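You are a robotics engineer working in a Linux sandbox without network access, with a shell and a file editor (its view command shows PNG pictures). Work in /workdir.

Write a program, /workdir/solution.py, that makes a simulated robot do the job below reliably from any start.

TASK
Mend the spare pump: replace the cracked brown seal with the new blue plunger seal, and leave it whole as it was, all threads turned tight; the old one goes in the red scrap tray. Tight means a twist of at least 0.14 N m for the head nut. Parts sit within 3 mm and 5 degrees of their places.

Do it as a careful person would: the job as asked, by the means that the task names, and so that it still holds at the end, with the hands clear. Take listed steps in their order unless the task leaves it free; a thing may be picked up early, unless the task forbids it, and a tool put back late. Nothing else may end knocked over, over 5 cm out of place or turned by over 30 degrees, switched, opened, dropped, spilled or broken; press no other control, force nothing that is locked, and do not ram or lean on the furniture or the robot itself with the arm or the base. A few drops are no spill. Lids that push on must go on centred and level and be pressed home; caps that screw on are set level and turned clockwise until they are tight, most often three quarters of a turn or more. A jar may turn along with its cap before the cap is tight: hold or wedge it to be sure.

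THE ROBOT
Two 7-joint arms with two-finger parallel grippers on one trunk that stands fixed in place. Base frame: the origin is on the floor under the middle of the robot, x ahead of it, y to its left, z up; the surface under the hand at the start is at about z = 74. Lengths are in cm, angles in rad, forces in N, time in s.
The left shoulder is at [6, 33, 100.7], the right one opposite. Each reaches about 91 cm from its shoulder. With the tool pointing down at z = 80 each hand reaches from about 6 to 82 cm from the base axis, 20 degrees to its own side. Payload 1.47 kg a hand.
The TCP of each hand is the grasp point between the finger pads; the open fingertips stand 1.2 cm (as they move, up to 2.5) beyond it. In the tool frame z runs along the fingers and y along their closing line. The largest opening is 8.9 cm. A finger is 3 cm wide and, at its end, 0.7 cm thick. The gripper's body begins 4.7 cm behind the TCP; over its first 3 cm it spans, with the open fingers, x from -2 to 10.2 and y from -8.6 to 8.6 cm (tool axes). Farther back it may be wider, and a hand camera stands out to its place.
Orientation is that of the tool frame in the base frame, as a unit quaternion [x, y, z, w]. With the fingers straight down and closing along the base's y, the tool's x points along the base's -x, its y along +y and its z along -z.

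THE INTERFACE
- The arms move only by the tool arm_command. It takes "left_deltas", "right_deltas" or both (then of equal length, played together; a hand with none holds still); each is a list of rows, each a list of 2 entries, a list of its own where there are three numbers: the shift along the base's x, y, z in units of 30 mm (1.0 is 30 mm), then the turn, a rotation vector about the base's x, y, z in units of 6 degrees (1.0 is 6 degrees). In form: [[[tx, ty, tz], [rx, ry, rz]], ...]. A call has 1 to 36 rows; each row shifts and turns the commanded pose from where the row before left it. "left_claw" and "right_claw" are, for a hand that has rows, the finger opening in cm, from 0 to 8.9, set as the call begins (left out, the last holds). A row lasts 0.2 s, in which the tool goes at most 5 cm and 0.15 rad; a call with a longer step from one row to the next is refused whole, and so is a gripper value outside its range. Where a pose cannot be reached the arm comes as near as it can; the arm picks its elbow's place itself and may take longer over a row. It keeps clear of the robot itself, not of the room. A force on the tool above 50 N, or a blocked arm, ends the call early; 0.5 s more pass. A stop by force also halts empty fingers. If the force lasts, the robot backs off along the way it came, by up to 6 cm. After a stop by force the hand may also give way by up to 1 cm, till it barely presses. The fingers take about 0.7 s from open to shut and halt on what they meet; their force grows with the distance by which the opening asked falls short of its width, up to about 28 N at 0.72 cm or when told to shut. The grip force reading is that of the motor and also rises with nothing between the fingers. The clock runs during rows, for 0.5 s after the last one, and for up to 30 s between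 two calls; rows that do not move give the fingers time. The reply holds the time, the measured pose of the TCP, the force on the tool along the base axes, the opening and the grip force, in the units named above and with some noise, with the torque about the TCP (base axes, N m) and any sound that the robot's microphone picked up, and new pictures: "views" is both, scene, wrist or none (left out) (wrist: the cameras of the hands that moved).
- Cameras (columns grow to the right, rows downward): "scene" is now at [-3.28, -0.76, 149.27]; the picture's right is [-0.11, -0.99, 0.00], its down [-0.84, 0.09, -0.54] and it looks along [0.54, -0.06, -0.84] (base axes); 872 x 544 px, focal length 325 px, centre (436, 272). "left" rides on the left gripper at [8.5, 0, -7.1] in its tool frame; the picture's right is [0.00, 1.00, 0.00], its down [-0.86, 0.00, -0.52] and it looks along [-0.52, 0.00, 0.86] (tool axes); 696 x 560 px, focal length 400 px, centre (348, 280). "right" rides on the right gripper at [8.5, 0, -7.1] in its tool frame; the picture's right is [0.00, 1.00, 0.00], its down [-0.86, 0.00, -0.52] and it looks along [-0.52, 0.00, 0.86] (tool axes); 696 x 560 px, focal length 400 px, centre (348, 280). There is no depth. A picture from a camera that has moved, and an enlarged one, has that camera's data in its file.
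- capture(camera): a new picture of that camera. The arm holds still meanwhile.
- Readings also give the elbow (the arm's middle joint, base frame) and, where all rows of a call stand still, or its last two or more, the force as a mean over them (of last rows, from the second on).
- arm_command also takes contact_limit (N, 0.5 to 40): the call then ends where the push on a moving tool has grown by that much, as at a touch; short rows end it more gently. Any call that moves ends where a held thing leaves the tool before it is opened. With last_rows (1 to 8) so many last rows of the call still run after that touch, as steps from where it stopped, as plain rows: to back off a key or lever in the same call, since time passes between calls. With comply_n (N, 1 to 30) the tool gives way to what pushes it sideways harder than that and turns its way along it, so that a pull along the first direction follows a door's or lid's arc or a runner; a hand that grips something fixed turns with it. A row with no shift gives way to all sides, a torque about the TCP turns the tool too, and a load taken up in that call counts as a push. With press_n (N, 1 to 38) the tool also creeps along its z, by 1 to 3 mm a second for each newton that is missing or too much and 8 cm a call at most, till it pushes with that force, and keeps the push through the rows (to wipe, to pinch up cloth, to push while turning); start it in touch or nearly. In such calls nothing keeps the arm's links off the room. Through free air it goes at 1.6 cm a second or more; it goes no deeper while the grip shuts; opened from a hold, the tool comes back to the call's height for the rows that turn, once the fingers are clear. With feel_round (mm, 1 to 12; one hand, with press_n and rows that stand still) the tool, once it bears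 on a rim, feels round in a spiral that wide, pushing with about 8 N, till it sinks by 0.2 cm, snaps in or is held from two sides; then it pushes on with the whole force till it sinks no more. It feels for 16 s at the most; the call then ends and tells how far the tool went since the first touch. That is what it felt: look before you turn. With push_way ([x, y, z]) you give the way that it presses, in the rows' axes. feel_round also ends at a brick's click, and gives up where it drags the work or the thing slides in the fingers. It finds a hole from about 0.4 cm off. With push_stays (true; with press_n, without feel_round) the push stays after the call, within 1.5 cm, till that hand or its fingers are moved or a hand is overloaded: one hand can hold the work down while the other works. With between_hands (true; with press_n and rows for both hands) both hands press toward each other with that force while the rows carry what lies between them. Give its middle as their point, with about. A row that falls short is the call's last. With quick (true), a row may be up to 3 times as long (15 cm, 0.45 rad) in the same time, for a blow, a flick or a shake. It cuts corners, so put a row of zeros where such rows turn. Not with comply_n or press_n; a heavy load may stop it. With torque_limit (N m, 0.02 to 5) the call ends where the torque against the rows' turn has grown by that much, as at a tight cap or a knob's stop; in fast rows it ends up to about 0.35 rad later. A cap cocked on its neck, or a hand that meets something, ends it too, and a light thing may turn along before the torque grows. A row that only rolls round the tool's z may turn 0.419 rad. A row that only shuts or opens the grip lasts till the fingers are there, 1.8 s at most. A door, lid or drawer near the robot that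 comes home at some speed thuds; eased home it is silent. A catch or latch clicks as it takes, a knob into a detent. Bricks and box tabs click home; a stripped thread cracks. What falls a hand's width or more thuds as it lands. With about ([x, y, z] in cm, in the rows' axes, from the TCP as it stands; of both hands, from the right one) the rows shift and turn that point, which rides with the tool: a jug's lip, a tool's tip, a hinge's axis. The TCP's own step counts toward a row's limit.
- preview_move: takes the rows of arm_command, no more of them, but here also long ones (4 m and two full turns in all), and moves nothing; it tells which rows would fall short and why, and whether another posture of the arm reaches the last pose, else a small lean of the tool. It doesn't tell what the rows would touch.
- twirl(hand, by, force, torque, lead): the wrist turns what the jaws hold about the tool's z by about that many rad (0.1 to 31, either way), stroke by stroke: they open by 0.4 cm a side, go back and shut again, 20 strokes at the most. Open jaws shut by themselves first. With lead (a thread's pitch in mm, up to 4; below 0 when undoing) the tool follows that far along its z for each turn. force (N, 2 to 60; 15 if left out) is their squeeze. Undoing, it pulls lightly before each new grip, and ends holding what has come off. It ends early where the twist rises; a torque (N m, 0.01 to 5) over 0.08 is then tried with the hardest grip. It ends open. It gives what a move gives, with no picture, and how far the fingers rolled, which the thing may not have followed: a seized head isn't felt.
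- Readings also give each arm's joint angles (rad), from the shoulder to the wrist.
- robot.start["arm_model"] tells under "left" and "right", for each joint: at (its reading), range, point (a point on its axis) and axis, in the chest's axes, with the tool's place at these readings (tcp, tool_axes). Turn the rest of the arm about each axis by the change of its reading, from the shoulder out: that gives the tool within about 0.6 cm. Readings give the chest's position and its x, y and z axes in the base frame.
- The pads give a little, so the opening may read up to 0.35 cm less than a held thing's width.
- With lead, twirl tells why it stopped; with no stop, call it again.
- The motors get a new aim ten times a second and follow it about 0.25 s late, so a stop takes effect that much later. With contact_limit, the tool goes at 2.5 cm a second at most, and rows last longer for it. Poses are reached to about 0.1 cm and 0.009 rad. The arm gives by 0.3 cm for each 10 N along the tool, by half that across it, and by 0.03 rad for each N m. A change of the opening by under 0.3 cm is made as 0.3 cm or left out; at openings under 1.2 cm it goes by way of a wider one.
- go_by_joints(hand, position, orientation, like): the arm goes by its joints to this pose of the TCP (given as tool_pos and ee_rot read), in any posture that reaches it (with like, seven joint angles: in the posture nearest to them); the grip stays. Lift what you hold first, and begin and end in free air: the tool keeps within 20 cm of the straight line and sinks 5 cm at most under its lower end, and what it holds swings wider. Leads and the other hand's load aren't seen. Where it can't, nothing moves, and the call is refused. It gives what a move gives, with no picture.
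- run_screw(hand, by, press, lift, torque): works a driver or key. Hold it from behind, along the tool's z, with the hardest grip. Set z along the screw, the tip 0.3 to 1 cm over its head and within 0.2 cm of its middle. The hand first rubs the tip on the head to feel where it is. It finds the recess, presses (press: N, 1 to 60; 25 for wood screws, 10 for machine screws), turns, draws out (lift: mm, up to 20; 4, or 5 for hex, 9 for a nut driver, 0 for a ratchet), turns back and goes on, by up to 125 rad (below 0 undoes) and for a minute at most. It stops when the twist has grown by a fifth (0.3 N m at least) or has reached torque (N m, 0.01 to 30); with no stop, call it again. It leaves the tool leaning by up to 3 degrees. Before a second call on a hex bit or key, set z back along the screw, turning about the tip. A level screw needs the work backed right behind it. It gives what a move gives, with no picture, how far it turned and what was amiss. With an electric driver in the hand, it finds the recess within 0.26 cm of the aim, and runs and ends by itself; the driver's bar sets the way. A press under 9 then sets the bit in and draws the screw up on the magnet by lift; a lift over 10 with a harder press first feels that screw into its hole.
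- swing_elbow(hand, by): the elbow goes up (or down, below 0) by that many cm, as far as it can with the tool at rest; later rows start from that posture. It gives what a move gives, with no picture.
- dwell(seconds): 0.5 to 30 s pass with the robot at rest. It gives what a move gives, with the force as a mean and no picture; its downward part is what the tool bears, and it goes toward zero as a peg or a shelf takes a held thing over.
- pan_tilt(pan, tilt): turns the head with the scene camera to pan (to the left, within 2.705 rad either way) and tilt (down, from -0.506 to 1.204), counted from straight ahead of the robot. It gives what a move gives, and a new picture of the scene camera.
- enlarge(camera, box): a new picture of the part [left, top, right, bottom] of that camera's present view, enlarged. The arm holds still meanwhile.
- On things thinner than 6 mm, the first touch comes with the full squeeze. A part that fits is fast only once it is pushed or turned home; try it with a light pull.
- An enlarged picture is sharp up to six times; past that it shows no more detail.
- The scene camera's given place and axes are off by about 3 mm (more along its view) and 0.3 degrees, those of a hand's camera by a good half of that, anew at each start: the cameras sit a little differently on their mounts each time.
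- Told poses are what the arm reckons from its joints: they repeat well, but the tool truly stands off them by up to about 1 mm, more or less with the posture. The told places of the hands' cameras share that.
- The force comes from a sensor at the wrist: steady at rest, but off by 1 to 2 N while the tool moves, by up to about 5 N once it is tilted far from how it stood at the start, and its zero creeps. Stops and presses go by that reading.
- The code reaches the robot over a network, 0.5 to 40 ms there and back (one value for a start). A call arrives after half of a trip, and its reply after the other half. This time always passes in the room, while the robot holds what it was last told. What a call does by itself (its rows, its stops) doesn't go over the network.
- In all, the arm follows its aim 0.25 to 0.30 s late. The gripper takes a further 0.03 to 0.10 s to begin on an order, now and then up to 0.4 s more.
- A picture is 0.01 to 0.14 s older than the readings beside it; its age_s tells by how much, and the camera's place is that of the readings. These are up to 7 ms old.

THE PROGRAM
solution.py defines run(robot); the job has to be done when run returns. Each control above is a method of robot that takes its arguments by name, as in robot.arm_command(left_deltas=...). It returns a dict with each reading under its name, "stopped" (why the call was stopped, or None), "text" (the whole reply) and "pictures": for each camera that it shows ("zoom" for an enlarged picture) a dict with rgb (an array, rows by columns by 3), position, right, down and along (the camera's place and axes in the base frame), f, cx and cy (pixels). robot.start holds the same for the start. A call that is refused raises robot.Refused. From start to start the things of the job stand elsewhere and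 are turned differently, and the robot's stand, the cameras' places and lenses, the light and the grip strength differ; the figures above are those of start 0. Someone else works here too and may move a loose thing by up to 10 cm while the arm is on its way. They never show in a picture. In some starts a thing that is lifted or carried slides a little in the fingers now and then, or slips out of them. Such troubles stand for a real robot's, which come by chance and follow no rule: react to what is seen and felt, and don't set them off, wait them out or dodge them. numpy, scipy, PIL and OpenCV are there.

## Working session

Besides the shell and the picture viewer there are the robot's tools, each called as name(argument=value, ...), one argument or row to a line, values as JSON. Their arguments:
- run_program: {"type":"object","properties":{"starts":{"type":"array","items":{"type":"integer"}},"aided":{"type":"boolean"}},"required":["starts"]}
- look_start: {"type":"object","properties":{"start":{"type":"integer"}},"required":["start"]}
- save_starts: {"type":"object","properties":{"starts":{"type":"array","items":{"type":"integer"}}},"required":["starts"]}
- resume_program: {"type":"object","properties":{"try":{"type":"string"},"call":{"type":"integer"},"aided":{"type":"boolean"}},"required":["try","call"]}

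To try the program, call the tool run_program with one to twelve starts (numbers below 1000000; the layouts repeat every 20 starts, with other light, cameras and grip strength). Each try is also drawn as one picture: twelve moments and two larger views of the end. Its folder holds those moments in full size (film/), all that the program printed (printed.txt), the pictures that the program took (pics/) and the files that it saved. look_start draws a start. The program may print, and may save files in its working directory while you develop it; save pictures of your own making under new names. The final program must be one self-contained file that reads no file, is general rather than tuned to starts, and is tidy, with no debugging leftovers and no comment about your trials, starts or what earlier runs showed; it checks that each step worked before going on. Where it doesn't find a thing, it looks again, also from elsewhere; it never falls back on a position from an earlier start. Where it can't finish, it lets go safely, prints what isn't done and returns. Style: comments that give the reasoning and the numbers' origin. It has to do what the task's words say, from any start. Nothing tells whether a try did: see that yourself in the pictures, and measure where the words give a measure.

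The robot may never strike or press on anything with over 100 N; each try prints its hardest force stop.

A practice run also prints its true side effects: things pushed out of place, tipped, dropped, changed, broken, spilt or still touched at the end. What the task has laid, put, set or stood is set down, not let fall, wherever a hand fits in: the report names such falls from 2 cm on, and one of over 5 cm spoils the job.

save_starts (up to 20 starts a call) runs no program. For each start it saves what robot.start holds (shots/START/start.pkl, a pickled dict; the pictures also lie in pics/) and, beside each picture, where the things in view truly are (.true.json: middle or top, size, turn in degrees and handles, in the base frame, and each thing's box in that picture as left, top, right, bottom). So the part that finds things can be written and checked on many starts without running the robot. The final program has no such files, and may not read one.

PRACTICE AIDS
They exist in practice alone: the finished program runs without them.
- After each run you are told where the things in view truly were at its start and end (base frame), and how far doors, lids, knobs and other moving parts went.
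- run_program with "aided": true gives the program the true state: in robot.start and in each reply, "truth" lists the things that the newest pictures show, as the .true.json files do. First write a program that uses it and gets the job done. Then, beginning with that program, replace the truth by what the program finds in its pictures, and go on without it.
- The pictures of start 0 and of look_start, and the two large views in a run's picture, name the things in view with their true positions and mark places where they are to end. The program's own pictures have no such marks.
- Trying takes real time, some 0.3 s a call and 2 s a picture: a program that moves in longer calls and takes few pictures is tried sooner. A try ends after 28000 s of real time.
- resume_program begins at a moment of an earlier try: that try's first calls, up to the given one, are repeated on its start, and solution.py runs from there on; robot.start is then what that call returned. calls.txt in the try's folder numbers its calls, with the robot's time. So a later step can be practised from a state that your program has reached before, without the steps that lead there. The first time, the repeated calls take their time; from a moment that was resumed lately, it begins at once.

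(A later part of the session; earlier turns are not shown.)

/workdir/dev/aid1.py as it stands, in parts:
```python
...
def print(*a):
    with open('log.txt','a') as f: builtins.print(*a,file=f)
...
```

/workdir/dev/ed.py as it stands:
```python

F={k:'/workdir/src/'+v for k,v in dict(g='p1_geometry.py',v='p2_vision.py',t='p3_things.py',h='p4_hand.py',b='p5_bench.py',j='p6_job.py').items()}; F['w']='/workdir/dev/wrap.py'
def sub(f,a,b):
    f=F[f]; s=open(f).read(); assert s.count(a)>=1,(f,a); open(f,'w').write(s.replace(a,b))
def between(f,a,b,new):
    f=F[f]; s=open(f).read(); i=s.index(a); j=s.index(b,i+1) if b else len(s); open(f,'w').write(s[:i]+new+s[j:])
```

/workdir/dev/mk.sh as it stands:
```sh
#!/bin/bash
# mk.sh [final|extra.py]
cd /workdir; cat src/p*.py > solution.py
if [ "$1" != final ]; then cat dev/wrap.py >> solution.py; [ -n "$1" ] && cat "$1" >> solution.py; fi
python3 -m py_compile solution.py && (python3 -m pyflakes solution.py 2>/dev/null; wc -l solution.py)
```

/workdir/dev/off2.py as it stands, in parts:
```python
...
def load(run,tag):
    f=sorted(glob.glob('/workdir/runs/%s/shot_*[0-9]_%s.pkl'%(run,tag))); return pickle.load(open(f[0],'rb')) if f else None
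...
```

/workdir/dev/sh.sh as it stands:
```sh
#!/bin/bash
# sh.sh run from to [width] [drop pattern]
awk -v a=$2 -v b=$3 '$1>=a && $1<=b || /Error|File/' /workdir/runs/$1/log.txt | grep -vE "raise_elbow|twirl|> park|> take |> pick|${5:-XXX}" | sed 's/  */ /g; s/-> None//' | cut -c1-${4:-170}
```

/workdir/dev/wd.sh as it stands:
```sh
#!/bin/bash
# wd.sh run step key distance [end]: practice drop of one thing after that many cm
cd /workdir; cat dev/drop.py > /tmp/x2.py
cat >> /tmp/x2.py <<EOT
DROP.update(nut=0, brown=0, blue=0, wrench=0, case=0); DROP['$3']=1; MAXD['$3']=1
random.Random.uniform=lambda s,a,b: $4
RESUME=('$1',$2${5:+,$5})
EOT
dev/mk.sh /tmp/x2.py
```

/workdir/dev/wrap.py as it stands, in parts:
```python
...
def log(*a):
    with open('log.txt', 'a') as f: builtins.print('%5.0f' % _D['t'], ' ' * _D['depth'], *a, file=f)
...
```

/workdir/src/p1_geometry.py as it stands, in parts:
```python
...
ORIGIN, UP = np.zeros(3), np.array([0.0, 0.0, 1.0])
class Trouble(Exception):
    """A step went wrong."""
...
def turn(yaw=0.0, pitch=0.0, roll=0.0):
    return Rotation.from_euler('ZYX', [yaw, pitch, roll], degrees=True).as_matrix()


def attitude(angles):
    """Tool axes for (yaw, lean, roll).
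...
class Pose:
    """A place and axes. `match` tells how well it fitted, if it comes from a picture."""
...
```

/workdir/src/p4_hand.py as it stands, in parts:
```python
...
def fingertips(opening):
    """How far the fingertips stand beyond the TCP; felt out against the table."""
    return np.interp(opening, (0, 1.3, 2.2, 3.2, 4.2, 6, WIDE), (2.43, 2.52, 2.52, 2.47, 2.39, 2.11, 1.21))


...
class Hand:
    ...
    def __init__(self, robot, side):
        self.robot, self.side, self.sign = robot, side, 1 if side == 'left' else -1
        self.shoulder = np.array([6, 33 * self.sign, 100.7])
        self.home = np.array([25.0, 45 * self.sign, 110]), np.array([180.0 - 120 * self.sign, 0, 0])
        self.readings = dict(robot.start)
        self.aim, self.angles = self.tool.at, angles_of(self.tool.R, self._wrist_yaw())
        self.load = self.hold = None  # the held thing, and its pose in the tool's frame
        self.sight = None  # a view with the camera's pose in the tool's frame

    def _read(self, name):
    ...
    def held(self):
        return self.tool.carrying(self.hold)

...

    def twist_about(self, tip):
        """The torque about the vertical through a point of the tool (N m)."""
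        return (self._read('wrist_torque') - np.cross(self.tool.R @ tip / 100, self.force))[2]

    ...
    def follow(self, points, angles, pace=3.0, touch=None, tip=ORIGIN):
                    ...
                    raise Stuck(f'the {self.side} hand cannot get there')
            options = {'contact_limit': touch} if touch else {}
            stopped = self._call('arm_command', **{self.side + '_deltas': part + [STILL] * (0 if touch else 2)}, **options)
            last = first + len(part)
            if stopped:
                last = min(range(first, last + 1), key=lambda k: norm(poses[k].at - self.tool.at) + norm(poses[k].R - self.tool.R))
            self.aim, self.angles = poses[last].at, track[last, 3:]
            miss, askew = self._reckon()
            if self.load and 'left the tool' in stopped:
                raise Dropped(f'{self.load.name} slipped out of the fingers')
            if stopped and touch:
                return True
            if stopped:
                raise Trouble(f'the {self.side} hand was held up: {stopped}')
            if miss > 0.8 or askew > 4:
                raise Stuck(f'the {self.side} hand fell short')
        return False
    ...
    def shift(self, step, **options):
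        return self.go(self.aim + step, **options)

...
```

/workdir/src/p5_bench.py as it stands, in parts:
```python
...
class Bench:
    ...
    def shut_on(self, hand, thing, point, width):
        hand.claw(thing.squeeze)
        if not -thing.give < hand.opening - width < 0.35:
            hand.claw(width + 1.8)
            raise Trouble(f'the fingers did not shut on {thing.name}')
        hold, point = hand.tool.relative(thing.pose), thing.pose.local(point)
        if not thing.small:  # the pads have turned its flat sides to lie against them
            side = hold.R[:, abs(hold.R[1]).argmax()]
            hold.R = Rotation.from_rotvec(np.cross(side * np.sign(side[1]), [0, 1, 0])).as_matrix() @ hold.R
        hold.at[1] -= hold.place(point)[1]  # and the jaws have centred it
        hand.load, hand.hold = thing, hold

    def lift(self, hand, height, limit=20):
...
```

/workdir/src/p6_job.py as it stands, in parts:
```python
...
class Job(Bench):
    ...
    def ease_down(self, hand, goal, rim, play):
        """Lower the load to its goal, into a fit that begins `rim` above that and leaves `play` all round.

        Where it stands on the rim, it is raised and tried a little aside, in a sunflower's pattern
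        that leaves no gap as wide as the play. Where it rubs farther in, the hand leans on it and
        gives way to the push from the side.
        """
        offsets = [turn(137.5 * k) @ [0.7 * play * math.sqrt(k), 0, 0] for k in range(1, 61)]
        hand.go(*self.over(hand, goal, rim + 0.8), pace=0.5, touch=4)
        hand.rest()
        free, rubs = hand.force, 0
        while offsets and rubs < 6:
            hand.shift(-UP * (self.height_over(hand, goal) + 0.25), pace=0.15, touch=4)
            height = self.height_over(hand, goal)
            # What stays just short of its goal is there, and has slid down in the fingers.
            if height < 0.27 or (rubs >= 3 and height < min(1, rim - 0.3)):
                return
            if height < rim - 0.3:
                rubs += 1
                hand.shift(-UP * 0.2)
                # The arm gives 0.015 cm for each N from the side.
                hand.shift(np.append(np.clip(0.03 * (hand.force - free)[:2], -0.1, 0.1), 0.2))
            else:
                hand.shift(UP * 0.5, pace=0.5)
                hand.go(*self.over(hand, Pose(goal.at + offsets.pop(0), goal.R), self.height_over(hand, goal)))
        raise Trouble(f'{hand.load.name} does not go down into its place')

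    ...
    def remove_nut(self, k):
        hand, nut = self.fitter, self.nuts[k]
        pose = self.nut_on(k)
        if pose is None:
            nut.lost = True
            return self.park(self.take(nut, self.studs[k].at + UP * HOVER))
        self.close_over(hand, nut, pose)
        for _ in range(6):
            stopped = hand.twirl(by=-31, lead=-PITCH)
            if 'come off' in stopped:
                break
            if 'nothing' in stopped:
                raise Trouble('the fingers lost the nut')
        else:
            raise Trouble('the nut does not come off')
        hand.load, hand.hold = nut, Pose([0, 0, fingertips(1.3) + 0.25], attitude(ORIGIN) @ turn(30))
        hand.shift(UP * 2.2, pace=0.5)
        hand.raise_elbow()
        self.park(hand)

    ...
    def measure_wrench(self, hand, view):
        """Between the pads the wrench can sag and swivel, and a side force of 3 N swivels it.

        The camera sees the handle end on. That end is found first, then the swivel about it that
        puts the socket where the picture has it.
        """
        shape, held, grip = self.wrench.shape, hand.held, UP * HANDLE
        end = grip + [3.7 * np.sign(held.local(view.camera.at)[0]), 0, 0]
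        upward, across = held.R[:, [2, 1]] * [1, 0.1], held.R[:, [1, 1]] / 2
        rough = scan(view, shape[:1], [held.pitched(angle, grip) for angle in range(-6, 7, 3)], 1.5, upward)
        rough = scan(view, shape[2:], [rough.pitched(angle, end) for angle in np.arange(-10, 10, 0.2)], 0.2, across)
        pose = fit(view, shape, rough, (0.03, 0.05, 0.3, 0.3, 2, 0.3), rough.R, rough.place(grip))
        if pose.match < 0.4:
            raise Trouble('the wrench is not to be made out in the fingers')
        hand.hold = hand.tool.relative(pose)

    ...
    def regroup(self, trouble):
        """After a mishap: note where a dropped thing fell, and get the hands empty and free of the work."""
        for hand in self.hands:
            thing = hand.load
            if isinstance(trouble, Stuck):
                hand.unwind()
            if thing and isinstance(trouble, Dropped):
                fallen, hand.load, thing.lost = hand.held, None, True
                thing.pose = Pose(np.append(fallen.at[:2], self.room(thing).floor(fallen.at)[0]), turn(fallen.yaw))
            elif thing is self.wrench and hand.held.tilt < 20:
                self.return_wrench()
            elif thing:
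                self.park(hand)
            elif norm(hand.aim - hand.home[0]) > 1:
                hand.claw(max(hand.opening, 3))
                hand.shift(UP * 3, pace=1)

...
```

```bash
cd /workdir; cat > /tmp/e.py <<'E'
exec(open('/workdir/dev/ed.py').read())
sub('j','''            if height < rim - 0.3:
                rubs += 1''','''            if height > rim + 0.4:
                hand.shift(UP * 1.5, pace=0.5)
                raise Trouble(f'{hand.load.name} touches down too early; it may have slid in the fingers')
            if height < rim - 0.3:
                rubs += 1''')
sub('j','''        if pose.match < 0.4:
            raise Trouble('the wrench is not to be made out in the fingers')''','''        self.wrench.lost = pose.match < 0.4
        if self.wrench.lost:
            raise Trouble('the wrench is not to be made out in the fingers')''')
sub('j','''            elif thing is self.wrench and hand.held.tilt < 20:''','''            elif thing is self.wrench and not thing.lost and hand.held.tilt < 20:''')
sub('j','''        hand.load, hand.hold = nut, Pose([0, 0, fingertips(1.3) + 0.25], attitude(ORIGIN) @ turn(30))
''','''        hand.note_load(nut, Pose([0, 0, fingertips(1.3) + 0.25], attitude(ORIGIN) @ turn(30)))
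''')
sub('b','''        hand.load, hand.hold = thing, hold
''','''        hand.note_load(thing, hold)
''')
sub('h','''        self.load = self.hold = None  # the held thing, and its pose in the tool's frame
''','''        self.load = self.hold = None  # the held thing, and its pose in the tool's frame
        self.load_width = 0.0
''')
sub('h','''    def twist_about(self, tip):''','''    def note_load(self, thing, hold):
        self.load, self.hold, self.load_width, thing.lost = thing, hold, self.opening, False

    def twist_about(self, tip):''')
sub('h','''            if self.load and 'left the tool' in stopped:''','''            if self.load and ('left the tool' in stopped or self.opening < self.load_width - 0.5):''')
E
python3 /tmp/e.py; grep -n "\.lost" src/p5_bench.py src/p6_job.py | cut -c1-150
```

```text
src/p5_bench.py:124:        self.new_seal.lost = False
src/p5_bench.py:141:                if twin is not thing and not twin.lost:
src/p5_bench.py:205:                    thing.lost = False
src/p5_bench.py:270:            if thing.lost:
src/p5_bench.py:274:                thing.lost = True
src/p5_bench.py:279:            thing.lost = not self.see(view, thing)
src/p5_bench.py:280:            if thing.lost:
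src/p5_bench.py:322:        thing.pose, thing.lost = pose, False
src/p6_job.py:76:            self.nuts[k].pose, self.nuts[k].lost = pose, False
src/p6_job.py:153:            nut.lost = True
src/p6_job.py:310:        nut.pose, nut.lost = Pose(seat.at, pose.R), False
src/p6_job.py:371:        self.wrench.lost = pose.match < 0.4
src/p6_job.py:372:        if self.wrench.lost:
src/p6_job.py:437:                fallen, hand.load, thing.lost = hand.held, None, True
src/p6_job.py:439:            elif thing is self.wrench and not thing.lost and hand.held.tilt < 20:
```

```bash
cd /workdir; grep -h "shut_on . brown" runs/03*/log.txt | sed 's/.*open/open/' | cut -c1-10 | sort | uniq -c; grep -h "shut_on . case" runs/03*/log.txt | sed 's/.*open/open/' | cut -c1-10 | sort | uniq -c;  grep -h "shut_on . nut" runs/03*/log.txt | sed 's/.*open/open/' | cut -c1-9 | sort | uniq -c
```

```text
      1 open 1.36 
      5 open 2.11 
      5 open 2.12 
      1 open 2.13 
      4 open 2.16 
      1 open 2.17 
      3 open 4.19 
     23 open 4.20 
      8 open 4.21 
     17 open 1.27
      8 open 1.28
      2 open 1.29
      4 open 1.31
      9 open 1.32
      1 open 1.33
      1 open 1.47
      1 open 1.53
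```

```bash
cd /workdir; cat > /tmp/t.py <<'E'
import pickle,glob
for r in ('032_start1','032_start4','032_start8'):
    o=[]
    for f in sorted(glob.glob(f'/workdir/runs/{r}/v*.pkl')):
        h=pickle.load(open(f,'rb'))['hands']
        if h: o+= ['%s:%s%.2f'%(f[-6:-4],x[0][0],x[3]) for x in h if x[3]<2.5]
    print(r,*o)
E
python3 /tmp/t.py; grep -B3 -A3 "open 1.36" runs/03*/log.txt | cut -c1-200
```

```text
032_start1 13:r2.16 16:l1.89 17:l1.89 18:l1.89 24:l1.28 27:l1.31 30:r1.60 31:r1.60 32:r1.60
032_start4 13:l2.12 16:l2.00 17:l2.00 18:l2.00 24:l1.29 27:l1.31 30:r1.61 31:r1.61 32:r1.61
032_start8 14:l2.11 17:l1.99 18:l1.99 19:l1.99 29:l1.27 32:l1.27 35:r1.60 36:r1.60 37:r1.60
runs/034_start10/log.txt-  575     see v23 brown -> True P[35.33 -3.8  74.  ] y-0.9 t0.0 m0.79 ERR [-0.07 -0.    0.05] yaw 0 tilt 0
runs/034_start10/log.txt-  575     best_grip brown (L R) -> (L ([35.33 -3.8  74.55] 2.15 29.07 0 0 0.00) [35.33 -3.8  76.75] [29.07  0.    0.  ]) 
runs/034_start10/log.txt-  580     . L to [35.33 -3.8  76.75] is [35.35 -3.84 76.68] [29.1  0.  -0. ] F [-0.1  0.4  0.7] tw 0.01 
runs/034_start10/log.txt:  581     shut_on L brown [35.33 -3.8  74.55] 2.15 -> None hold P[-0.    0.    2.67] y-149.8 t0.1 m0.79 open 1.36 ERR [-0.05 -0.03 -0.05] yaw 0 tilt 1
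runs/034_start10/log.txt-  582     . L to [35.34 -3.81 78.24] is [35.36 -3.81 78.2 ] [29.2  0.  -0. ] F [0.2 0.  0.1] tw -0.01 
runs/034_start10/log.txt-  586   see v24 tray 25 -> True P[ 29.24 -13.22  74.  ] y33.3 t0.0 m0.73 ERR [ 0.04 -0.02  0.  ] yaw 0 tilt 0
runs/034_start10/log.txt-  586   > set_down L [ 29.24 -13.22  74.4 ] [29.11  0.02 -0.  ]
```

```bash
cd /workdir; cat > /tmp/e.py <<'E'
exec(open('/workdir/dev/ed.py').read())
sub('h','self.opening < self.load_width - 0.5','self.opening < self.load_width - self.load.give')
E
python3 /tmp/e.py; dev/wd.sh 032_start11 11 wrench 38
```

```text
1856 solution.py
```

resume_program(
  try="032_start11",
  call=261,
  aided=true,
)

```text
start 11: the program ran to its end; ended at 1075 s after 94 calls; force stops 0; side effects: none; picture: runs/037_start11/film.png
truly, at the start (base frame, cm): blue plunger seal middle [62.5, -13.5, 74.5], turned -10.0 degrees; seal case middle [46.5, 5.0, 83.4], turned -90.0 degrees; brass pump head middle [46.5, 5.0, 86.2], turned -90.0 degrees; head nut middle [46.5, 10.6, 87.8], turned -90.0 degrees; head nut middle [46.5, -0.6, 87.8], turned -90.0 degrees; red scrap tray top [31.0, -31.0, 74.4], turned -90.0 degrees; tee socket wrench middle [47.0, -28.0, 79.5], turned -90.0 degrees; red scrap tray middle [31.0, -31.0, 75.3], turned -90.0 degrees
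truly, at the end (base frame, cm): seal case middle [46.5, 5.0, 83.4], turned -90.0 degrees; brass pump head middle [46.5, 5.0, 86.2], turned -90.0 degrees; head nut middle [46.5, 10.6, 87.8], turned -113.0 degrees; head nut middle [46.5, -0.6, 87.8], turned -168.0 degrees; cracked brown seal middle [31.0, -31.0, 74.9], turned -87.0 degrees; red scrap tray top [31.0, -31.0, 74.4], turned -90.0 degrees; red scrap tray middle [31.0, -31.0, 75.3], turned -90.0 degrees; tee socket wrench middle [47.0, -28.1, 79.5], turned -91.0 degrees
The pump is mended.
```

```bash
cd /workdir; dev/sh.sh 037_start11 0 1120 170 " \. " | head -40; dev/wd.sh 032_start11 11 wrench 46
```

```text
 0 == step 11 call 261
 0 > tighten 1
 0 > take_wrench R
 956 find_wrench R -> True P[ 47.09 -28.03 74. ] y90.0 t0.0 m0.92 P[ 47.09 -28.03 74.35] y90.0 t0.1 m0.00
 968 shut_on R wrench [ 47.07 -28.02 83.78] 1.60  hold P[ 6.07 -0. 8.29] y180.0 t40.1 m0.00 open 1.60 ERR [ 0.06 -0.02 -0.1 ] yaw 0 tilt 0
 970 > dock R nut 18.40 60 0 1.60
 973 @@ DROP wrench pump-local [ 12.34 -12.95 4.34]
 976 !! dock Dropped('the tee wrench was let go')
 976 > regroup the tee wrench was let go
 976 > tighten 1
 976 > take_wrench R
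 983 find_wrench R -> False P[ 47.12 -28.01 74. ] y89.9 t0.0 m0.95 P[33.55 -7.39 74. ] y82.0 t0.0 m0.00
 983 > recover_wrench R
 983 > hunt wrench
 988 see v4 wrench 60 -> True P[33.66 -7.07 74. ] y82.1 t0.0 m0.81 ERR [0.06 0.03 0.05] yaw 0 tilt 0
 1001 shut_on R wrench [33.66 -7.07 83.43] 1.60  hold P[ 6.09 -0. 8.22] y180.0 t40.1 m0.81 open 1.60 ERR [ 0.04 0.03 -0.05] yaw 0 tilt 0
 1003 > dock R nut 18.40 60 0 1.60
 1007 measure_wrench R v5  hold P[ 6.13 -0. 8.22] y179.8 t40.2 m0.73 open 1.60 ERR [ 0.04 0.03 -0.05] yaw 1 tilt 0
 1009 > ease_down R P[46.49 -0.68 86.99] y77.5 t0.0 m0.00 1.60 0.05
 1023 == step 12 call 317
 1023 > tighten 0
 1023 > dock R nut 17.25 60 0 1.60
 1026 measure_wrench R v6  hold P[6.1 0.02 8.3 ] y179.2 t39.8 m0.70 open 1.60 ERR [ 0.01 0.08 -0.03] yaw 1 tilt 0
 1028 > ease_down R P[46.56 10.58 86.95] y77.0 t0.0 m0.00 1.60 0.05
 1044 == step 13 call 335
 1044 > return_wrench
 1044 > dock R stand 89.92 180 0.35 2.40
 1050 measure_wrench R v7  hold P[6.1 0.05 8.28] y178.8 t40.0 m0.73 open 1.60 ERR [ 0.01 -0.04 -0.09] yaw 1 tilt 0
 1053 > ease_down R P[ 47.02 -28.08 74.35] y90.0 t0.0 m0.00 2.40 0.05
 1070 find_wrench R -> True P[ 47.09 -28. 74. ] y89.9 t0.0 m0.94 P[ 47.09 -28. 74.35] y88.9 t0.5 m0.00
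 1075 END cpu 10
1856 solution.py
```

resume_program(
  try="032_start11",
  call=261,
  aided=true,
)

```text
start 11: the program ran to its end; ended at 1216 s after 177 calls; force stops 0; side effects: none; picture: runs/038_start11/film.png
truly, at the start (base frame, cm): blue plunger seal middle [62.5, -13.5, 74.5], turned -10.0 degrees; seal case middle [46.5, 5.0, 83.4], turned -90.0 degrees; brass pump head middle [46.5, 5.0, 86.2], turned -90.0 degrees; head nut middle [46.5, 10.6, 87.8], turned -90.0 degrees; head nut middle [46.5, -0.6, 87.8], turned -90.0 degrees; red scrap tray top [31.0, -31.0, 74.4], turned -90.0 degrees; tee socket wrench middle [47.0, -28.0, 79.5], turned -90.0 degrees; red scrap tray middle [31.0, -31.0, 75.3], turned -90.0 degrees
truly, at the end (base frame, cm): seal case middle [46.5, 5.0, 83.4], turned -90.0 degrees; brass pump head middle [46.5, 5.0, 86.2], turned -90.0 degrees; head nut middle [46.5, 10.6, 87.8], turned -109.0 degrees; head nut middle [46.5, -0.6, 87.8], turned -174.0 degrees; cracked brown seal middle [31.0, -31.0, 74.9], turned -87.0 degrees; red scrap tray top [31.0, -31.0, 74.4], turned -90.0 degrees; red scrap tray middle [31.0, -31.0, 75.3], turned -90.0 degrees; tee socket wrench middle [47.0, -28.1, 79.5], turned -90.0 degrees
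The pump is mended.
```

```bash
cd /workdir; dev/sh.sh 038_start11 970 1300 170 " \. " | head -48
```

```text
 970 > dock R nut 18.40 60 0 1.60
 974 STOP arm_command stopped in row 16 (right hand): the held thing left the tool; the commanded pose is now the measured one
 974 !! dock Dropped('the tee wrench slipped out of the fingers')
 974 > regroup the tee wrench slipped out of the fingers
 974 > tighten 1
 974 > take_wrench R
 980 find_wrench R -> False P[ 47.11 -27.99 74. ] y90.0 t0.0 m0.96 P[35.85 -1.49 74. ] y80.5 t0.0 m0.00
 980 > recover_wrench R
 980 > hunt wrench
 985 see v4 wrench 60 -> True P[33.19 -3.65 74. ] y81.8 t0.0 m0.85 ERR [0.09 0.05 0.05] yaw -0 tilt 0
 999 shut_on R wrench [33.19 -3.65 83.43] 1.60  hold P[6.14 0. 8.25] y-0.0 t40.1 m0.85 open 1.60 ERR [ 0.06 0.06 -0.05] yaw -0 tilt 0
 1001 > dock R nut 18.40 60 0 1.60
 1008 measure_wrench R v5  hold P[ 6.12 -0. 8.31] y-0.1 t39.7 m0.65 open 1.60 ERR [ 0.01 -0.05 -0.01] yaw -0 tilt 0
 1011 > ease_down R P[46.51 -0.69 86.99] y-101.7 t0.0 m0.00 1.60 0.05
 1027 == step 12 call 316
 1027 > tighten 0
 1027 > dock R nut 17.25 60 0 1.60
 1030 measure_wrench R v6  hold P[6.07 0.01 8.35] y-0.1 t39.2 m0.71 open 1.60 ERR [-0. -0.05 -0.03] yaw 0 tilt 0
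 1032 @@ DROP wrench pump-local [-4.94 -2.4 16.49]
 1033 SOUND ['heard: thud']
 1035 !! dock Dropped('the tee wrench was let go')
 1035 > regroup the tee wrench was let go
 1035 > tighten 0
 1035 > take_wrench R
 1042 find_wrench R -> False P[ 47.11 -28.01 74. ] y90.0 t0.0 m0.97 P[44.15 9.89 81.8 ] y-102.6 t0.0 m0.00
 1042 > recover_wrench R
 1042 > hunt wrench
 1047 see v8 wrench 60 -> True P[41.68 4.32 75.49] y-127.1 t85.4 m0.77 ERR [-0.01 0.02 -0.33] yaw -0 tilt 97
 1047 best_grip wrench (R L) -> (R ([36.92 7.93 75. ] 1.00 -37.13 25 0.70 0) [36.73 8.07 77.15] [322.87 25. 0. ]) 
 1058 see v9 wrench -> True P[41.73 4.26 75.17] y-127.5 t88.4 m0.75 ERR [ 0.04 -0.01 -0.38] yaw -0 tilt 97
 1058 best_grip wrench (R L) -> (R ([36.97 7.91 75. ] 1.00 -37.44 25 0.70 0) [36.78 8.05 77.17] [322.56 25. 0. ]) 
 1075 shut_on R wrench [36.97 7.91 75. ] 1.00  hold P[-4.83 -0. 4.46] y-90.0 t66.4 m0.75 open 1.01 ERR [ 0.14 -0.01 -0.38] yaw -0 tilt 97
 1076 > set_down R [28.5 13.95 74. ] [264.39 -65. 0. ]
 1089 > hunt wrench
 1095 see v10 wrench 60 -> True P[28.23 10.95 75.04] y-178.0 t88.1 m0.87 ERR [ 0.14 0.09 -0.13] yaw 0 tilt 92
 1095 best_grip wrench (R L) -> (R ([28.01 16.94 74.84] 1.00 -87.89 25 0.70 0) [28. 17.17 76.99] [272.11 25. 0. ]) 
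 1106 see v11 wrench -> True P[28.18 10.96 75.13] y-178.0 t88.5 m0.79 ERR [ 0.09 0.11 -0. ] yaw 0 tilt 92
 1106 best_grip wrench (R L) -> (R ([27.96 16.96 74.97] 1.00 -87.99 25 0.70 0) [27.96 17.19 77.14] [272.01 25. 0. ]) 
 1121 shut_on R wrench [27.96 16.96 74.97] 1.00  hold P[-4.77 -0. 4.47] y-90.0 t66.3 m0.79 open 1.01 ERR [ 0. 0.01 -0. ] yaw 0 tilt 92
 1123 > set_down R [28.5 16.95 74. ] [265.75 -65. 0. ]
 1135 > hunt wrench
 1141 see v12 wrench 60 -> True P[28.52 16.86 74. ] y175.6 t0.0 m0.87 ERR [0.02 0.06 0.05] yaw -0 tilt 0
 1153 shut_on R wrench [28.52 16.86 83.43] 1.60  hold P[ 6.13 -0. 8.2 ] y-180.0 t40.1 m0.87 open 1.60 ERR [ 0.02 0.04 -0.05] yaw -0 tilt 0
 1155 > dock R nut 17.25 60 0 1.60
 1160 measure_wrench R v13  hold P[6.13 0.03 8.26] y179.6 t39.8 m0.67 open 1.60 ERR [ 0.05 0.03 -0.07] yaw 0 tilt 0
 1162 > ease_down R P[46.54 10.54 86.95] y77.1 t0.0 m0.00 1.60 0.05
 1181 == step 13 call 414
 1181 > return_wrench
```

```bash
cd /workdir; dev/mk.sh
```

```text
1825 solution.py
```

run_program(
  starts=[100,102,103,105,106,107,109,110],
)

```text
start 100: the program ran to its end; ended at 1040 s after 339 calls; force stops 0; side effects: none; picture: runs/039_start100/film.png
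truly, at the start (base frame, cm): blue plunger seal middle [39.6, 17.8, 74.5], turned -154.0 degrees; seal case middle [56.5, 15.0, 83.4], turned -90.0 degrees; brass pump head middle [56.5, 15.0, 86.2], turned -90.0 degrees; head nut middle [56.5, 20.6, 87.8], turned -90.0 degrees; head nut middle [56.5, 9.4, 87.8], turned -90.0 degrees; red scrap tray top [39.8, -14.2, 74.4], turned -171.0 degrees; tee socket wrench middle [57.0, -18.0, 79.5], turned -90.0 degrees; red scrap tray middle [39.8, -14.2, 75.3], turned -171.0 degrees
truly, at the end (base frame, cm): seal case middle [56.5, 14.9, 83.4], turned -90.0 degrees; brass pump head middle [56.5, 14.9, 86.2], turned -90.0 degrees; head nut middle [56.5, 20.6, 87.8], turned -117.0 degrees; head nut middle [56.5, 9.4, 87.8], turned -176.0 degrees; cracked brown seal middle [39.8, -14.2, 74.9], turned -87.0 degrees; red scrap tray top [39.8, -14.2, 74.4], turned -171.0 degrees
The pump is mended.

start 102: the program ran to its end; ended at 1077 s after 385 calls; force stops 0; side effects: none; picture: runs/039_start102/film.png
truly, at the start (base frame, cm): blue plunger seal middle [42.0, -14.4, 74.5], turned -37.0 degrees; seal case middle [56.5, 10.0, 83.4], turned -90.0 degrees; brass pump head middle [56.5, 10.0, 86.2], turned -90.0 degrees; head nut middle [56.5, 15.6, 87.8], turned -90.0 degrees; head nut middle [56.5, 4.4, 87.8], turned -90.0 degrees; red scrap tray top [41.8, 7.3, 74.4], turned 47.0 degrees; tee socket wrench middle [57.0, -23.0, 79.5], turned -90.0 degrees; red scrap tray middle [41.8, 7.3, 75.3], turned 47.0 degrees
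truly, at the end (base frame, cm): seal case middle [56.5, 10.0, 83.4], turned -90.0 degrees; brass pump head middle [56.5, 10.0, 86.2], turned -90.0 degrees; head nut middle [56.5, 15.6, 87.8], turned -112.0 degrees; head nut middle [56.5, 4.4, 87.8], turned -172.0 degrees; cracked brown seal middle [41.8, 7.4, 74.9], turned -90.0 degrees; red scrap tray top [41.8, 7.3, 74.4], turned 47.0 degrees
The pump is mended.

start 103: the program ran to its end; ended at 1010 s after 327 calls; force stops 0; side effects: none; picture: runs/039_start103/film.png
truly, at the start (base frame, cm): blue plunger seal middle [50.8, 8.1, 74.5], turned 165.0 degrees; seal case middle [61.5, 15.0, 83.4], turned -90.0 degrees; brass pump head middle [61.5, 15.0, 86.2], turned -90.0 degrees; head nut middle [61.5, 20.6, 87.8], turned -90.0 degrees; head nut middle [61.5, 9.4, 87.8], turned -90.0 degrees; red scrap tray top [46.0, -21.0, 74.4], turned -90.0 degrees; tee socket wrench middle [62.0, -18.0, 79.5], turned -90.0 degrees; red scrap tray middle [46.0, -21.0, 75.3], turned -90.0 degrees
truly, at the end (base frame, cm): seal case middle [61.5, 15.0, 83.4], turned -90.0 degrees; brass pump head middle [61.5, 15.0, 86.2], turned -90.0 degrees; head nut middle [61.5, 20.6, 87.8], turned -51.0 degrees; head nut middle [61.5, 9.4, 87.8], turned -112.0 degrees; cracked brown seal middle [46.0, -21.0, 74.9], turned -87.0 degrees; red scrap tray top [46.0, -21.0, 74.4], turned -90.0 degrees
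The pump is mended.

start 105: the program ran to its end; ended at 1102 s after 402 calls; force stops 0; side effects: none; picture: runs/039_start105/film.png
truly, at the start (base frame, cm): blue plunger seal middle [28.8, -17.5, 74.5], turned 115.0 degrees; seal case middle [46.5, 5.0, 83.4], turned -90.0 degrees; brass pump head middle [46.5, 5.0, 86.2], turned -90.0 degrees; head nut middle [46.5, 10.6, 87.8], turned -90.0 degrees; head nut middle [46.5, -0.6, 87.8], turned -90.0 degrees; red scrap tray top [31.0, -31.0, 74.4], turned -90.0 degrees; tee socket wrench middle [47.0, -28.0, 79.5], turned -90.0 degrees; red scrap tray middle [31.0, -31.0, 75.3], turned -90.0 degrees
truly, at the end (base frame, cm): seal case middle [46.5, 5.0, 83.4], turned -90.0 degrees; brass pump head middle [46.5, 5.0, 86.2], turned -90.0 degrees; head nut middle [46.5, 10.6, 87.8], turned -111.0 degrees; head nut middle [46.5, -0.6, 87.8], turned -168.0 degrees; cracked brown seal middle [31.1, -31.0, 74.9], turned -89.0 degrees; red scrap tray top [31.0, -31.0, 74.4], turned -90.0 degrees; red scrap tray middle [31.0, -31.0, 75.3], turned -90.0 degrees; tee socket wrench middle [47.0, -28.0, 79.5], turned -90.0 degrees
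The pump is mended.

start 106: the program ran to its end; ended at 1077 s after 366 calls; force stops 0; side effects: none; picture: runs/039_start106/film.png
truly, at the start (base frame, cm): blue plunger seal middle [40.1, -15.2, 74.5], turned 161.0 degrees; seal case middle [51.5, 5.0, 83.4], turned -90.0 degrees; brass pump head middle [51.5, 5.0, 86.2], turned -90.0 degrees; head nut middle [51.5, 10.6, 87.8], turned -90.0 degrees; head nut middle [51.5, -0.6, 87.8], turned -90.0 degrees; red scrap tray top [36.0, -31.0, 74.4], turned -90.0 degrees; tee socket wrench middle [52.0, -28.0, 79.5], turned -90.0 degrees; red scrap tray middle [36.0, -31.0, 75.3], turned -90.0 degrees
truly, at the end (base frame, cm): seal case middle [51.5, 5.0, 83.4], turned -90.0 degrees; brass pump head middle [51.5, 5.0, 86.2], turned -90.0 degrees; head nut middle [51.5, 10.6, 87.8], turned -112.0 degrees; head nut middle [51.5, -0.6, 87.8], turned -176.0 degrees; cracked brown seal middle [36.1, -31.4, 74.9], turned -117.0 degrees; red scrap tray top [36.0, -31.0, 74.4], turned -90.0 degrees; red scrap tray middle [36.0, -31.0, 75.3], turned -90.0 degrees; tee socket wrench middle [52.0, -28.0, 79.5], turned -90.0 degrees
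The pump is mended.

start 107: the program ran to its end; ended at 1033 s after 326 calls; force stops 0; side effects: none; picture: runs/039_start107/film.png
truly, at the start (base frame, cm): blue plunger seal middle [35.7, -8.6, 74.5], turned -90.0 degrees; seal case middle [46.5, 10.0, 83.4], turned -90.0 degrees; brass pump head middle [46.5, 10.0, 86.2], turned -90.0 degrees; head nut middle [46.5, 15.6, 87.8], turned -90.0 degrees; head nut middle [46.5, 4.4, 87.8], turned -90.0 degrees; red scrap tray top [31.8, -21.3, 74.4], turned -129.0 degrees; tee socket wrench middle [47.0, -23.0, 79.5], turned -90.0 degrees; red scrap tray middle [31.8, -21.3, 75.3], turned -129.0 degrees; pump leaflet middle [71.8, 18.8, 87.3], turned -99.0 degrees
truly, at the end (base frame, cm): seal case middle [46.5, 10.0, 83.4], turned -90.0 degrees; brass pump head middle [46.5, 10.0, 86.2], turned -90.0 degrees; head nut middle [46.5, 15.6, 87.8], turned -113.0 degrees; head nut middle [46.5, 4.4, 87.8], turned -168.0 degrees; cracked brown seal middle [31.9, -21.2, 74.9], turned -89.0 degrees; red scrap tray top [31.8, -21.3, 74.4], turned -129.0 degrees; tee socket wrench middle [47.0, -23.1, 79.5], turned -90.0 degrees; red scrap tray middle [31.8, -21.3, 75.3], turned -129.0 degrees
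The pump is mended.

start 109: the program ran to its end; ended at 1052 s after 333 calls; force stops 0; side effects: none; picture: runs/039_start109/film.png
truly, at the start (base frame, cm): blue plunger seal middle [43.7, -8.1, 74.5], turned -177.0 degrees; seal case middle [61.5, 10.0, 83.4], turned -90.0 degrees; brass pump head middle [61.5, 10.0, 86.2], turned -90.0 degrees; head nut middle [61.5, 15.6, 87.8], turned -90.0 degrees; head nut middle [61.5, 4.4, 87.8], turned -90.0 degrees; red scrap tray top [45.6, -19.3, 74.4], turned -146.0 degrees; red scrap tray middle [45.6, -19.3, 75.3], turned -146.0 degrees; tee socket wrench middle [62.0, -23.0, 79.5], turned -90.0 degrees
truly, at the end (base frame, cm): seal case middle [61.6, 10.0, 83.4], turned -90.0 degrees; brass pump head middle [61.6, 10.0, 86.2], turned -90.0 degrees; head nut middle [61.5, 15.6, 87.8], turned -115.0 degrees; head nut middle [61.5, 4.4, 87.8], turned -175.0 degrees; cracked brown seal middle [45.8, -19.4, 74.9], turned -92.0 degrees; red scrap tray top [45.6, -19.3, 74.4], turned -146.0 degrees
The pump is mended.

start 110: the program ran to its end; ended at 1016 s after 328 calls; force stops 0; side effects: none; picture: runs/039_start110/film.png
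truly, at the start (base frame, cm): blue plunger seal middle [33.9, 3.3, 74.5], turned -145.0 degrees; seal case middle [46.5, 15.0, 83.4], turned -90.0 degrees; brass pump head middle [46.5, 15.0, 86.2], turned -90.0 degrees; head nut middle [46.5, 20.6, 87.8], turned -90.0 degrees; head nut middle [46.5, 9.4, 87.8], turned -90.0 degrees; red scrap tray top [29.2, -13.2, 74.4], turned 33.0 degrees; tee socket wrench middle [47.0, -18.0, 79.5], turned -90.0 degrees; pump leaflet middle [69.3, 5.9, 87.3], turned -107.0 degrees; red scrap tray middle [29.2, -13.2, 75.3], turned 33.0 degrees
truly, at the end (base frame, cm): seal case middle [46.5, 15.0, 83.4], turned -90.0 degrees; brass pump head middle [46.5, 15.0, 86.2], turned -90.0 degrees; head nut middle [46.5, 20.6, 87.8], turned -111.0 degrees; head nut middle [46.5, 9.4, 87.8], turned -173.0 degrees; cracked brown seal middle [29.3, -13.2, 74.9], turned -77.0 degrees; red scrap tray top [29.2, -13.2, 74.4], turned 33.0 degrees; tee socket wrench middle [47.0, -18.1, 79.5], turned -90.0 degrees
The pump is mended.
```

```bash
cd /workdir; cat > dev/sum.sh <<'E'
#!/bin/bash
# sum.sh 039: troubles, pecks and final twists of each try
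for d in /workdir/runs/$1_start*; do
  echo "$(basename $d): touches $(grep -c TOUCH $d/log.txt) twists $(grep -B2 -E 'tw .*' $d/log.txt | awk '/ tw /{for(i=1;i<=NF;i++) if($i=="tw") t=$(i+1); if(p>0.2&&t<0.1) printf "%s ",p; p=t}') cpu $(grep END $d/log.txt | awk '{print $NF}')"
  grep -E '!!|SOUND|unwind|Error|PREVIEW' $d/log.txt | awk '$1>5' | sed 's/  */ /g' | cut -c1-130 | head -${2:-6}
done
E
chmod +x dev/sum.sh; dev/sum.sh 039
```

```text
039_start100: touches 10 twists 0.45 0.47  cpu 24
039_start102: touches 14 twists 0.38 0.35  cpu 32
 747 !! shut_on Trouble('the fingers did not shut on a head nut')
039_start103: touches 8 twists 0.44 0.44  cpu 24
039_start105: touches 30 twists 0.36 0.36  cpu 26
039_start106: touches 13 twists 0.23  cpu 32
 1015 !! dock Dropped('the tee wrench slipped out of the fingers')
039_start107: touches 10 twists 0.36 0.49  cpu 27
039_start109: touches 11 twists 0.33 0.30  cpu 25
 6 unwind -> None 
039_start110: touches 11 twists 0.33 0.34  cpu 25
```

View /workdir/runs/039_start100/film.png

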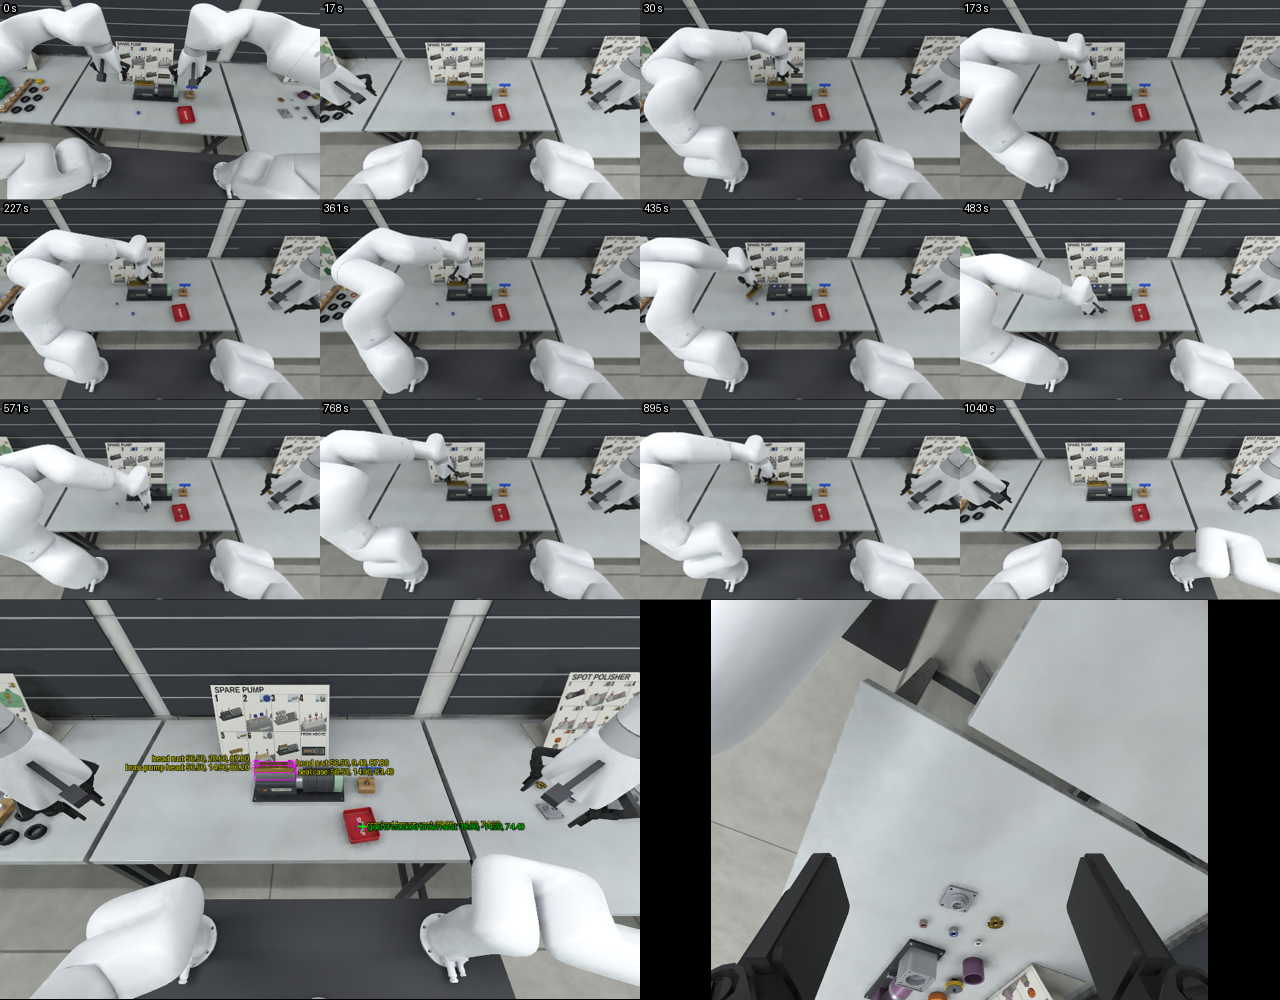

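```bash
cd /workdir; dev/sh.sh 039_start106 930 1100 150 | tail -52; dev/sh.sh 039_start102 725 775 190
```

```text
 958 . R to [ 52.12 -28.65 88.28] is [ 52.17 -28.73 88.28] [90.2 40. 0. ] F [-0.3 1.1 -1.4] tw -0.04 
 958 > dock R nut 19.77 60 0 1.60
 964 measure_wrench R v30  hold P[5.94 0.08 8.15] y-179.7 t40.1 m0.74 open 1.59
 966 > ease_down R P[51.59 -0.59 87. ] y80.0 t0.0 m0.00 1.60 0.05
 966 . R to [51.47 -1.29 99.46] is [51.5 -1.28 99.42] [80.6 40.2 -0.6] F [-0.6 1. -1.2] tw -0.09 
 970 . R to [51.48 -1.29 96.85] is [51.48 -1.28 98.52] [80.5 40.2 -0.6] F [-1.1 0.8 -1.5] tw -0.10 TOUCH
 974 . R to [51.45 -1.26 96.82] is [51.46 -1.26 98.53] [80.5 40.2 -0.6] F [-1. 0.9 -1.1] tw -0.11 TOUCH
 980 . R to [51.47 -1.34 96.82] is [51.45 -1.33 97.07] [80.7 40.1 -0.6] F [-0.9 1.2 0.2] tw -0.11 TOUCH
 983 . R to [51.59 -0.63 87.19] is [51.58 -0.58 87.14] [76.7 40.1 -0.5] F [-1. 3. -1.1] tw -0.14 
 984 . R to [51.59 -0.62 87.18] is [51.54 -0.58 87.12] [72.7 40.1 -0.5] F [-3.5 2.6 0. ] tw 0.03 
 985 . R to [51.58 -0.62 87.17] is [51.55 -0.58 87.12] [68.8 40.1 -0.5] F [-1.4 4. -0.5] tw 0.09 
 986 . R to [51.58 -0.61 87.16] is [51.55 -0.56 87.12] [64.9 40.1 -0.5] F [-1.5 4.1 -0.2] tw 0.08 
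 987 . R to [51.57 -0.6 87.15] is [51.52 -0.57 87.14] [61. 40.1 -0.5] F [-3.3 3.1 -0.4] tw 0.13 
 988 . R to [51.56 -0.6 87.15] is [51.5 -0.56 87.14] [57. 40.1 -0.5] F [-3.4 3.6 -1.6] tw 0.23 
 990 . R to [51.55 -0.59 87.15] is [51.53 -0.57 87.16] [60.1 40.1 -0.4] F [-2.7 2.5 -0.5] tw -0.21 
 991 . R to [ 51.23 -1.21 100.51] is [ 51.26 -1.31 100.52] [60.1 40.1 -0.4] F [-1.7 1.2 -1.3] tw -0.21 
 991 == step 12 call 305
 991 > tighten 0
 991 > dock R nut 17.42 60 0 1.60
 994 measure_wrench R v31  hold P[5.91 0.04 8.2 ] y-179.6 t39.7 m0.70 open 1.59
 996 > ease_down R P[51.62 10.6 87. ] y76.9 t0.0 m0.00 1.60 0.05
 997 . R to [51.45 9.92 99.49] is [51.45 9.93 99.5 ] [77.5 39.8 -0.5] F [-1.1 1.1 -1.2] tw -0.13 
 1003 . R to [51.45 9.93 96.83] is [51.41 9.91 97.07] [77.6 39.8 -0.5] F [-1. 1.1 0.1] tw -0.12 TOUCH
 1005 . R to [51.62 10.62 87.17] is [51.59 10.62 87.13] [73.6 39.8 -0.4] F [-1.6 2.3 -1.3] tw -0.15 
 1006 . R to [51.62 10.62 87.17] is [51.58 10.6 87.13] [69.7 39.8 -0.4] F [-1.7 1.9 -0.6] tw 0.10 
 1007 . R to [51.61 10.61 87.16] is [51.57 10.62 87.13] [65.8 39.8 -0.4] F [-2. 3.1 -0.8] tw 0.09 
 1008 . R to [51.6 10.61 87.16] is [51.56 10.61 87.13] [61.8 39.8 -0.4] F [-4. 1.9 0.2] tw 0.19 
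 1010 . R to [51.6 10.61 87.15] is [51.61 10.57 87.11] [65.7 39.8 -0.4] F [-1.7 2.3 -0.9] tw -0.17 
 1012 . R to [ 51.3 9.97 100.53] is [ 51.33 9.9 100.53] [65.8 39.7 -0.5] F [-1.4 1.1 -1.4] tw -0.18 
 1012 == step 13 call 323
 1012 > return_wrench
 1012 > dock R stand 89.98 180 0.35 2.40
 1015 STOP arm_command stopped in row 15 (right hand): the held thing left the tool; the commanded pose is now the measured one
 1015 !! dock Dropped('the tee wrench slipped out of the fingers')
 1015 > regroup the tee wrench slipped out of the fingers
 1015 > return_wrench
 1022 find_wrench R -> False P[ 52.08 -28.05 74. ] y90.0 t0.0 m0.96 P[ 38.83 -10.71 74. ] y78.3 t0.0 m0.00
 1022 > take_wrench R
 1025 find_wrench R -> False P[ 52.08 -28.05 74. ] y90.0 t0.0 m0.96 P[ 38.83 -10.71 74. ] y78.3 t0.0 m0.00
 1025 > recover_wrench R
 1025 > hunt wrench
 1030 see v34 wrench 60 -> True P[39.13 -4.16 74. ] y78.0 t0.0 m0.99
 1044 . R to [39. -4.79 84.2 ] is [38.95 -4.76 84.15] [78. 40. -0.1] F [-1. 1. -0.5] tw -0.13 
 1046 shut_on R wrench [39.13 -4.16 83.43] 1.60  hold P[6.05 0. 8.18] y-180.0 t40.0 m0.99 open 1.59
 1048 . R to [38.99 -4.78 87.94] is [38.96 -4.76 87.91] [78.1 40. -0.1] F [-1. 1.1 -1.4] tw -0.13 
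 1048 > dock R stand 89.98 180 0.35 2.40
 1052 measure_wrench R v35  hold P[ 6.07 -0. 8.22] y179.7 t39.9 m0.75 open 1.59
 1054 > ease_down R P[ 52.09 -28.05 74.35] y90.2 t0.0 m0.00 2.40 0.05
 1055 . R to [ 52.06 -28.65 87.75] is [ 52.03 -28.6 87.78] [90.1 39.9 -0.1] F [-0.4 0.9 -1.4] tw -0.05 
 1062 . R to [ 52.06 -28.64 84.25] is [ 52.05 -28.67 84.57] [90. 39.9 -0.1] F [-0.6 0.7 -0.3] tw -0.05 TOUCH
 1071 find_wrench R -> True P[ 52.06 -28. 74. ] y89.9 t0.0 m0.95 P[ 52.06 -28. 74.35] y90.0 t0.2 m0.00
 1076 END cpu 32
 735 nut_on 1 -> P[56.49 4.3 86.98] y16.2 t0.0 m0.85 
 735 == step 10 call 225
 735 > replace_nut 0
 735 best_grip nut (L R) -> (L ([47.55 24.86 74.89] 1.31 79.20 0 0 0.00) [47.55 24.86 76.83] [79.2 0. 0. ]) 
 740 see v26 nut -> True P[47.52 24.77 74. ] y48.8 t0.0 m0.98
 740 best_grip nut (L R) -> (L ([47.52 24.77 74.8 ] 1.31 78.78 0 0 0.00) [47.52 24.77 76.75] [78.78 0. 0. ]) 
 744 . L to [47.52 24.77 76.75] is [47.47 24.79 76.78] [78.8 -0.1 0. ] F [ 0. -0.4 0. ] tw -0.02 
 747 !! shut_on Trouble('the fingers did not shut on a head nut')
 747 > regroup the fingers did not shut on a head nut
 749 > replace_nut 0
 749 best_grip nut (L R) -> (L ([47.52 24.77 74.8 ] 1.31 78.78 0 0 0.00) [47.52 24.77 76.75] [78.78 0. 0. ]) 
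 752 see v27 nut -> False P[47.52 24.77 74. ] y48.8 t0.0 m0.98
 752 > hunt nut
 759 see v28 nut 60 -> True P[46.28 16.32 74. ] y-5.3 t0.0 m0.94
 759 > confirm nut
 765 see v29 nut -> True P[46.21 16.28 74. ] y-6.3 t0.0 m0.99
 765 best_grip nut (L R) -> (L ([46.21 16.28 74.8 ] 1.31 38.74 0 0 1.50) [46.21 16.28 76.75] [38.74 0. 0. ]) 
 770 see v30 nut -> True P[46.21 16.29 74. ] y-5.9 t0.0 m0.83
 770 see v30 tray -> True P[41.78 7.24 74.02] y47.3 t0.0 m0.94
 770 best_grip nut (L R) -> (L ([46.21 16.29 74.8 ] 1.31 39.13 0 0 1.50) [46.21 16.29 76.75] [39.13 0. 0. ]) 
```

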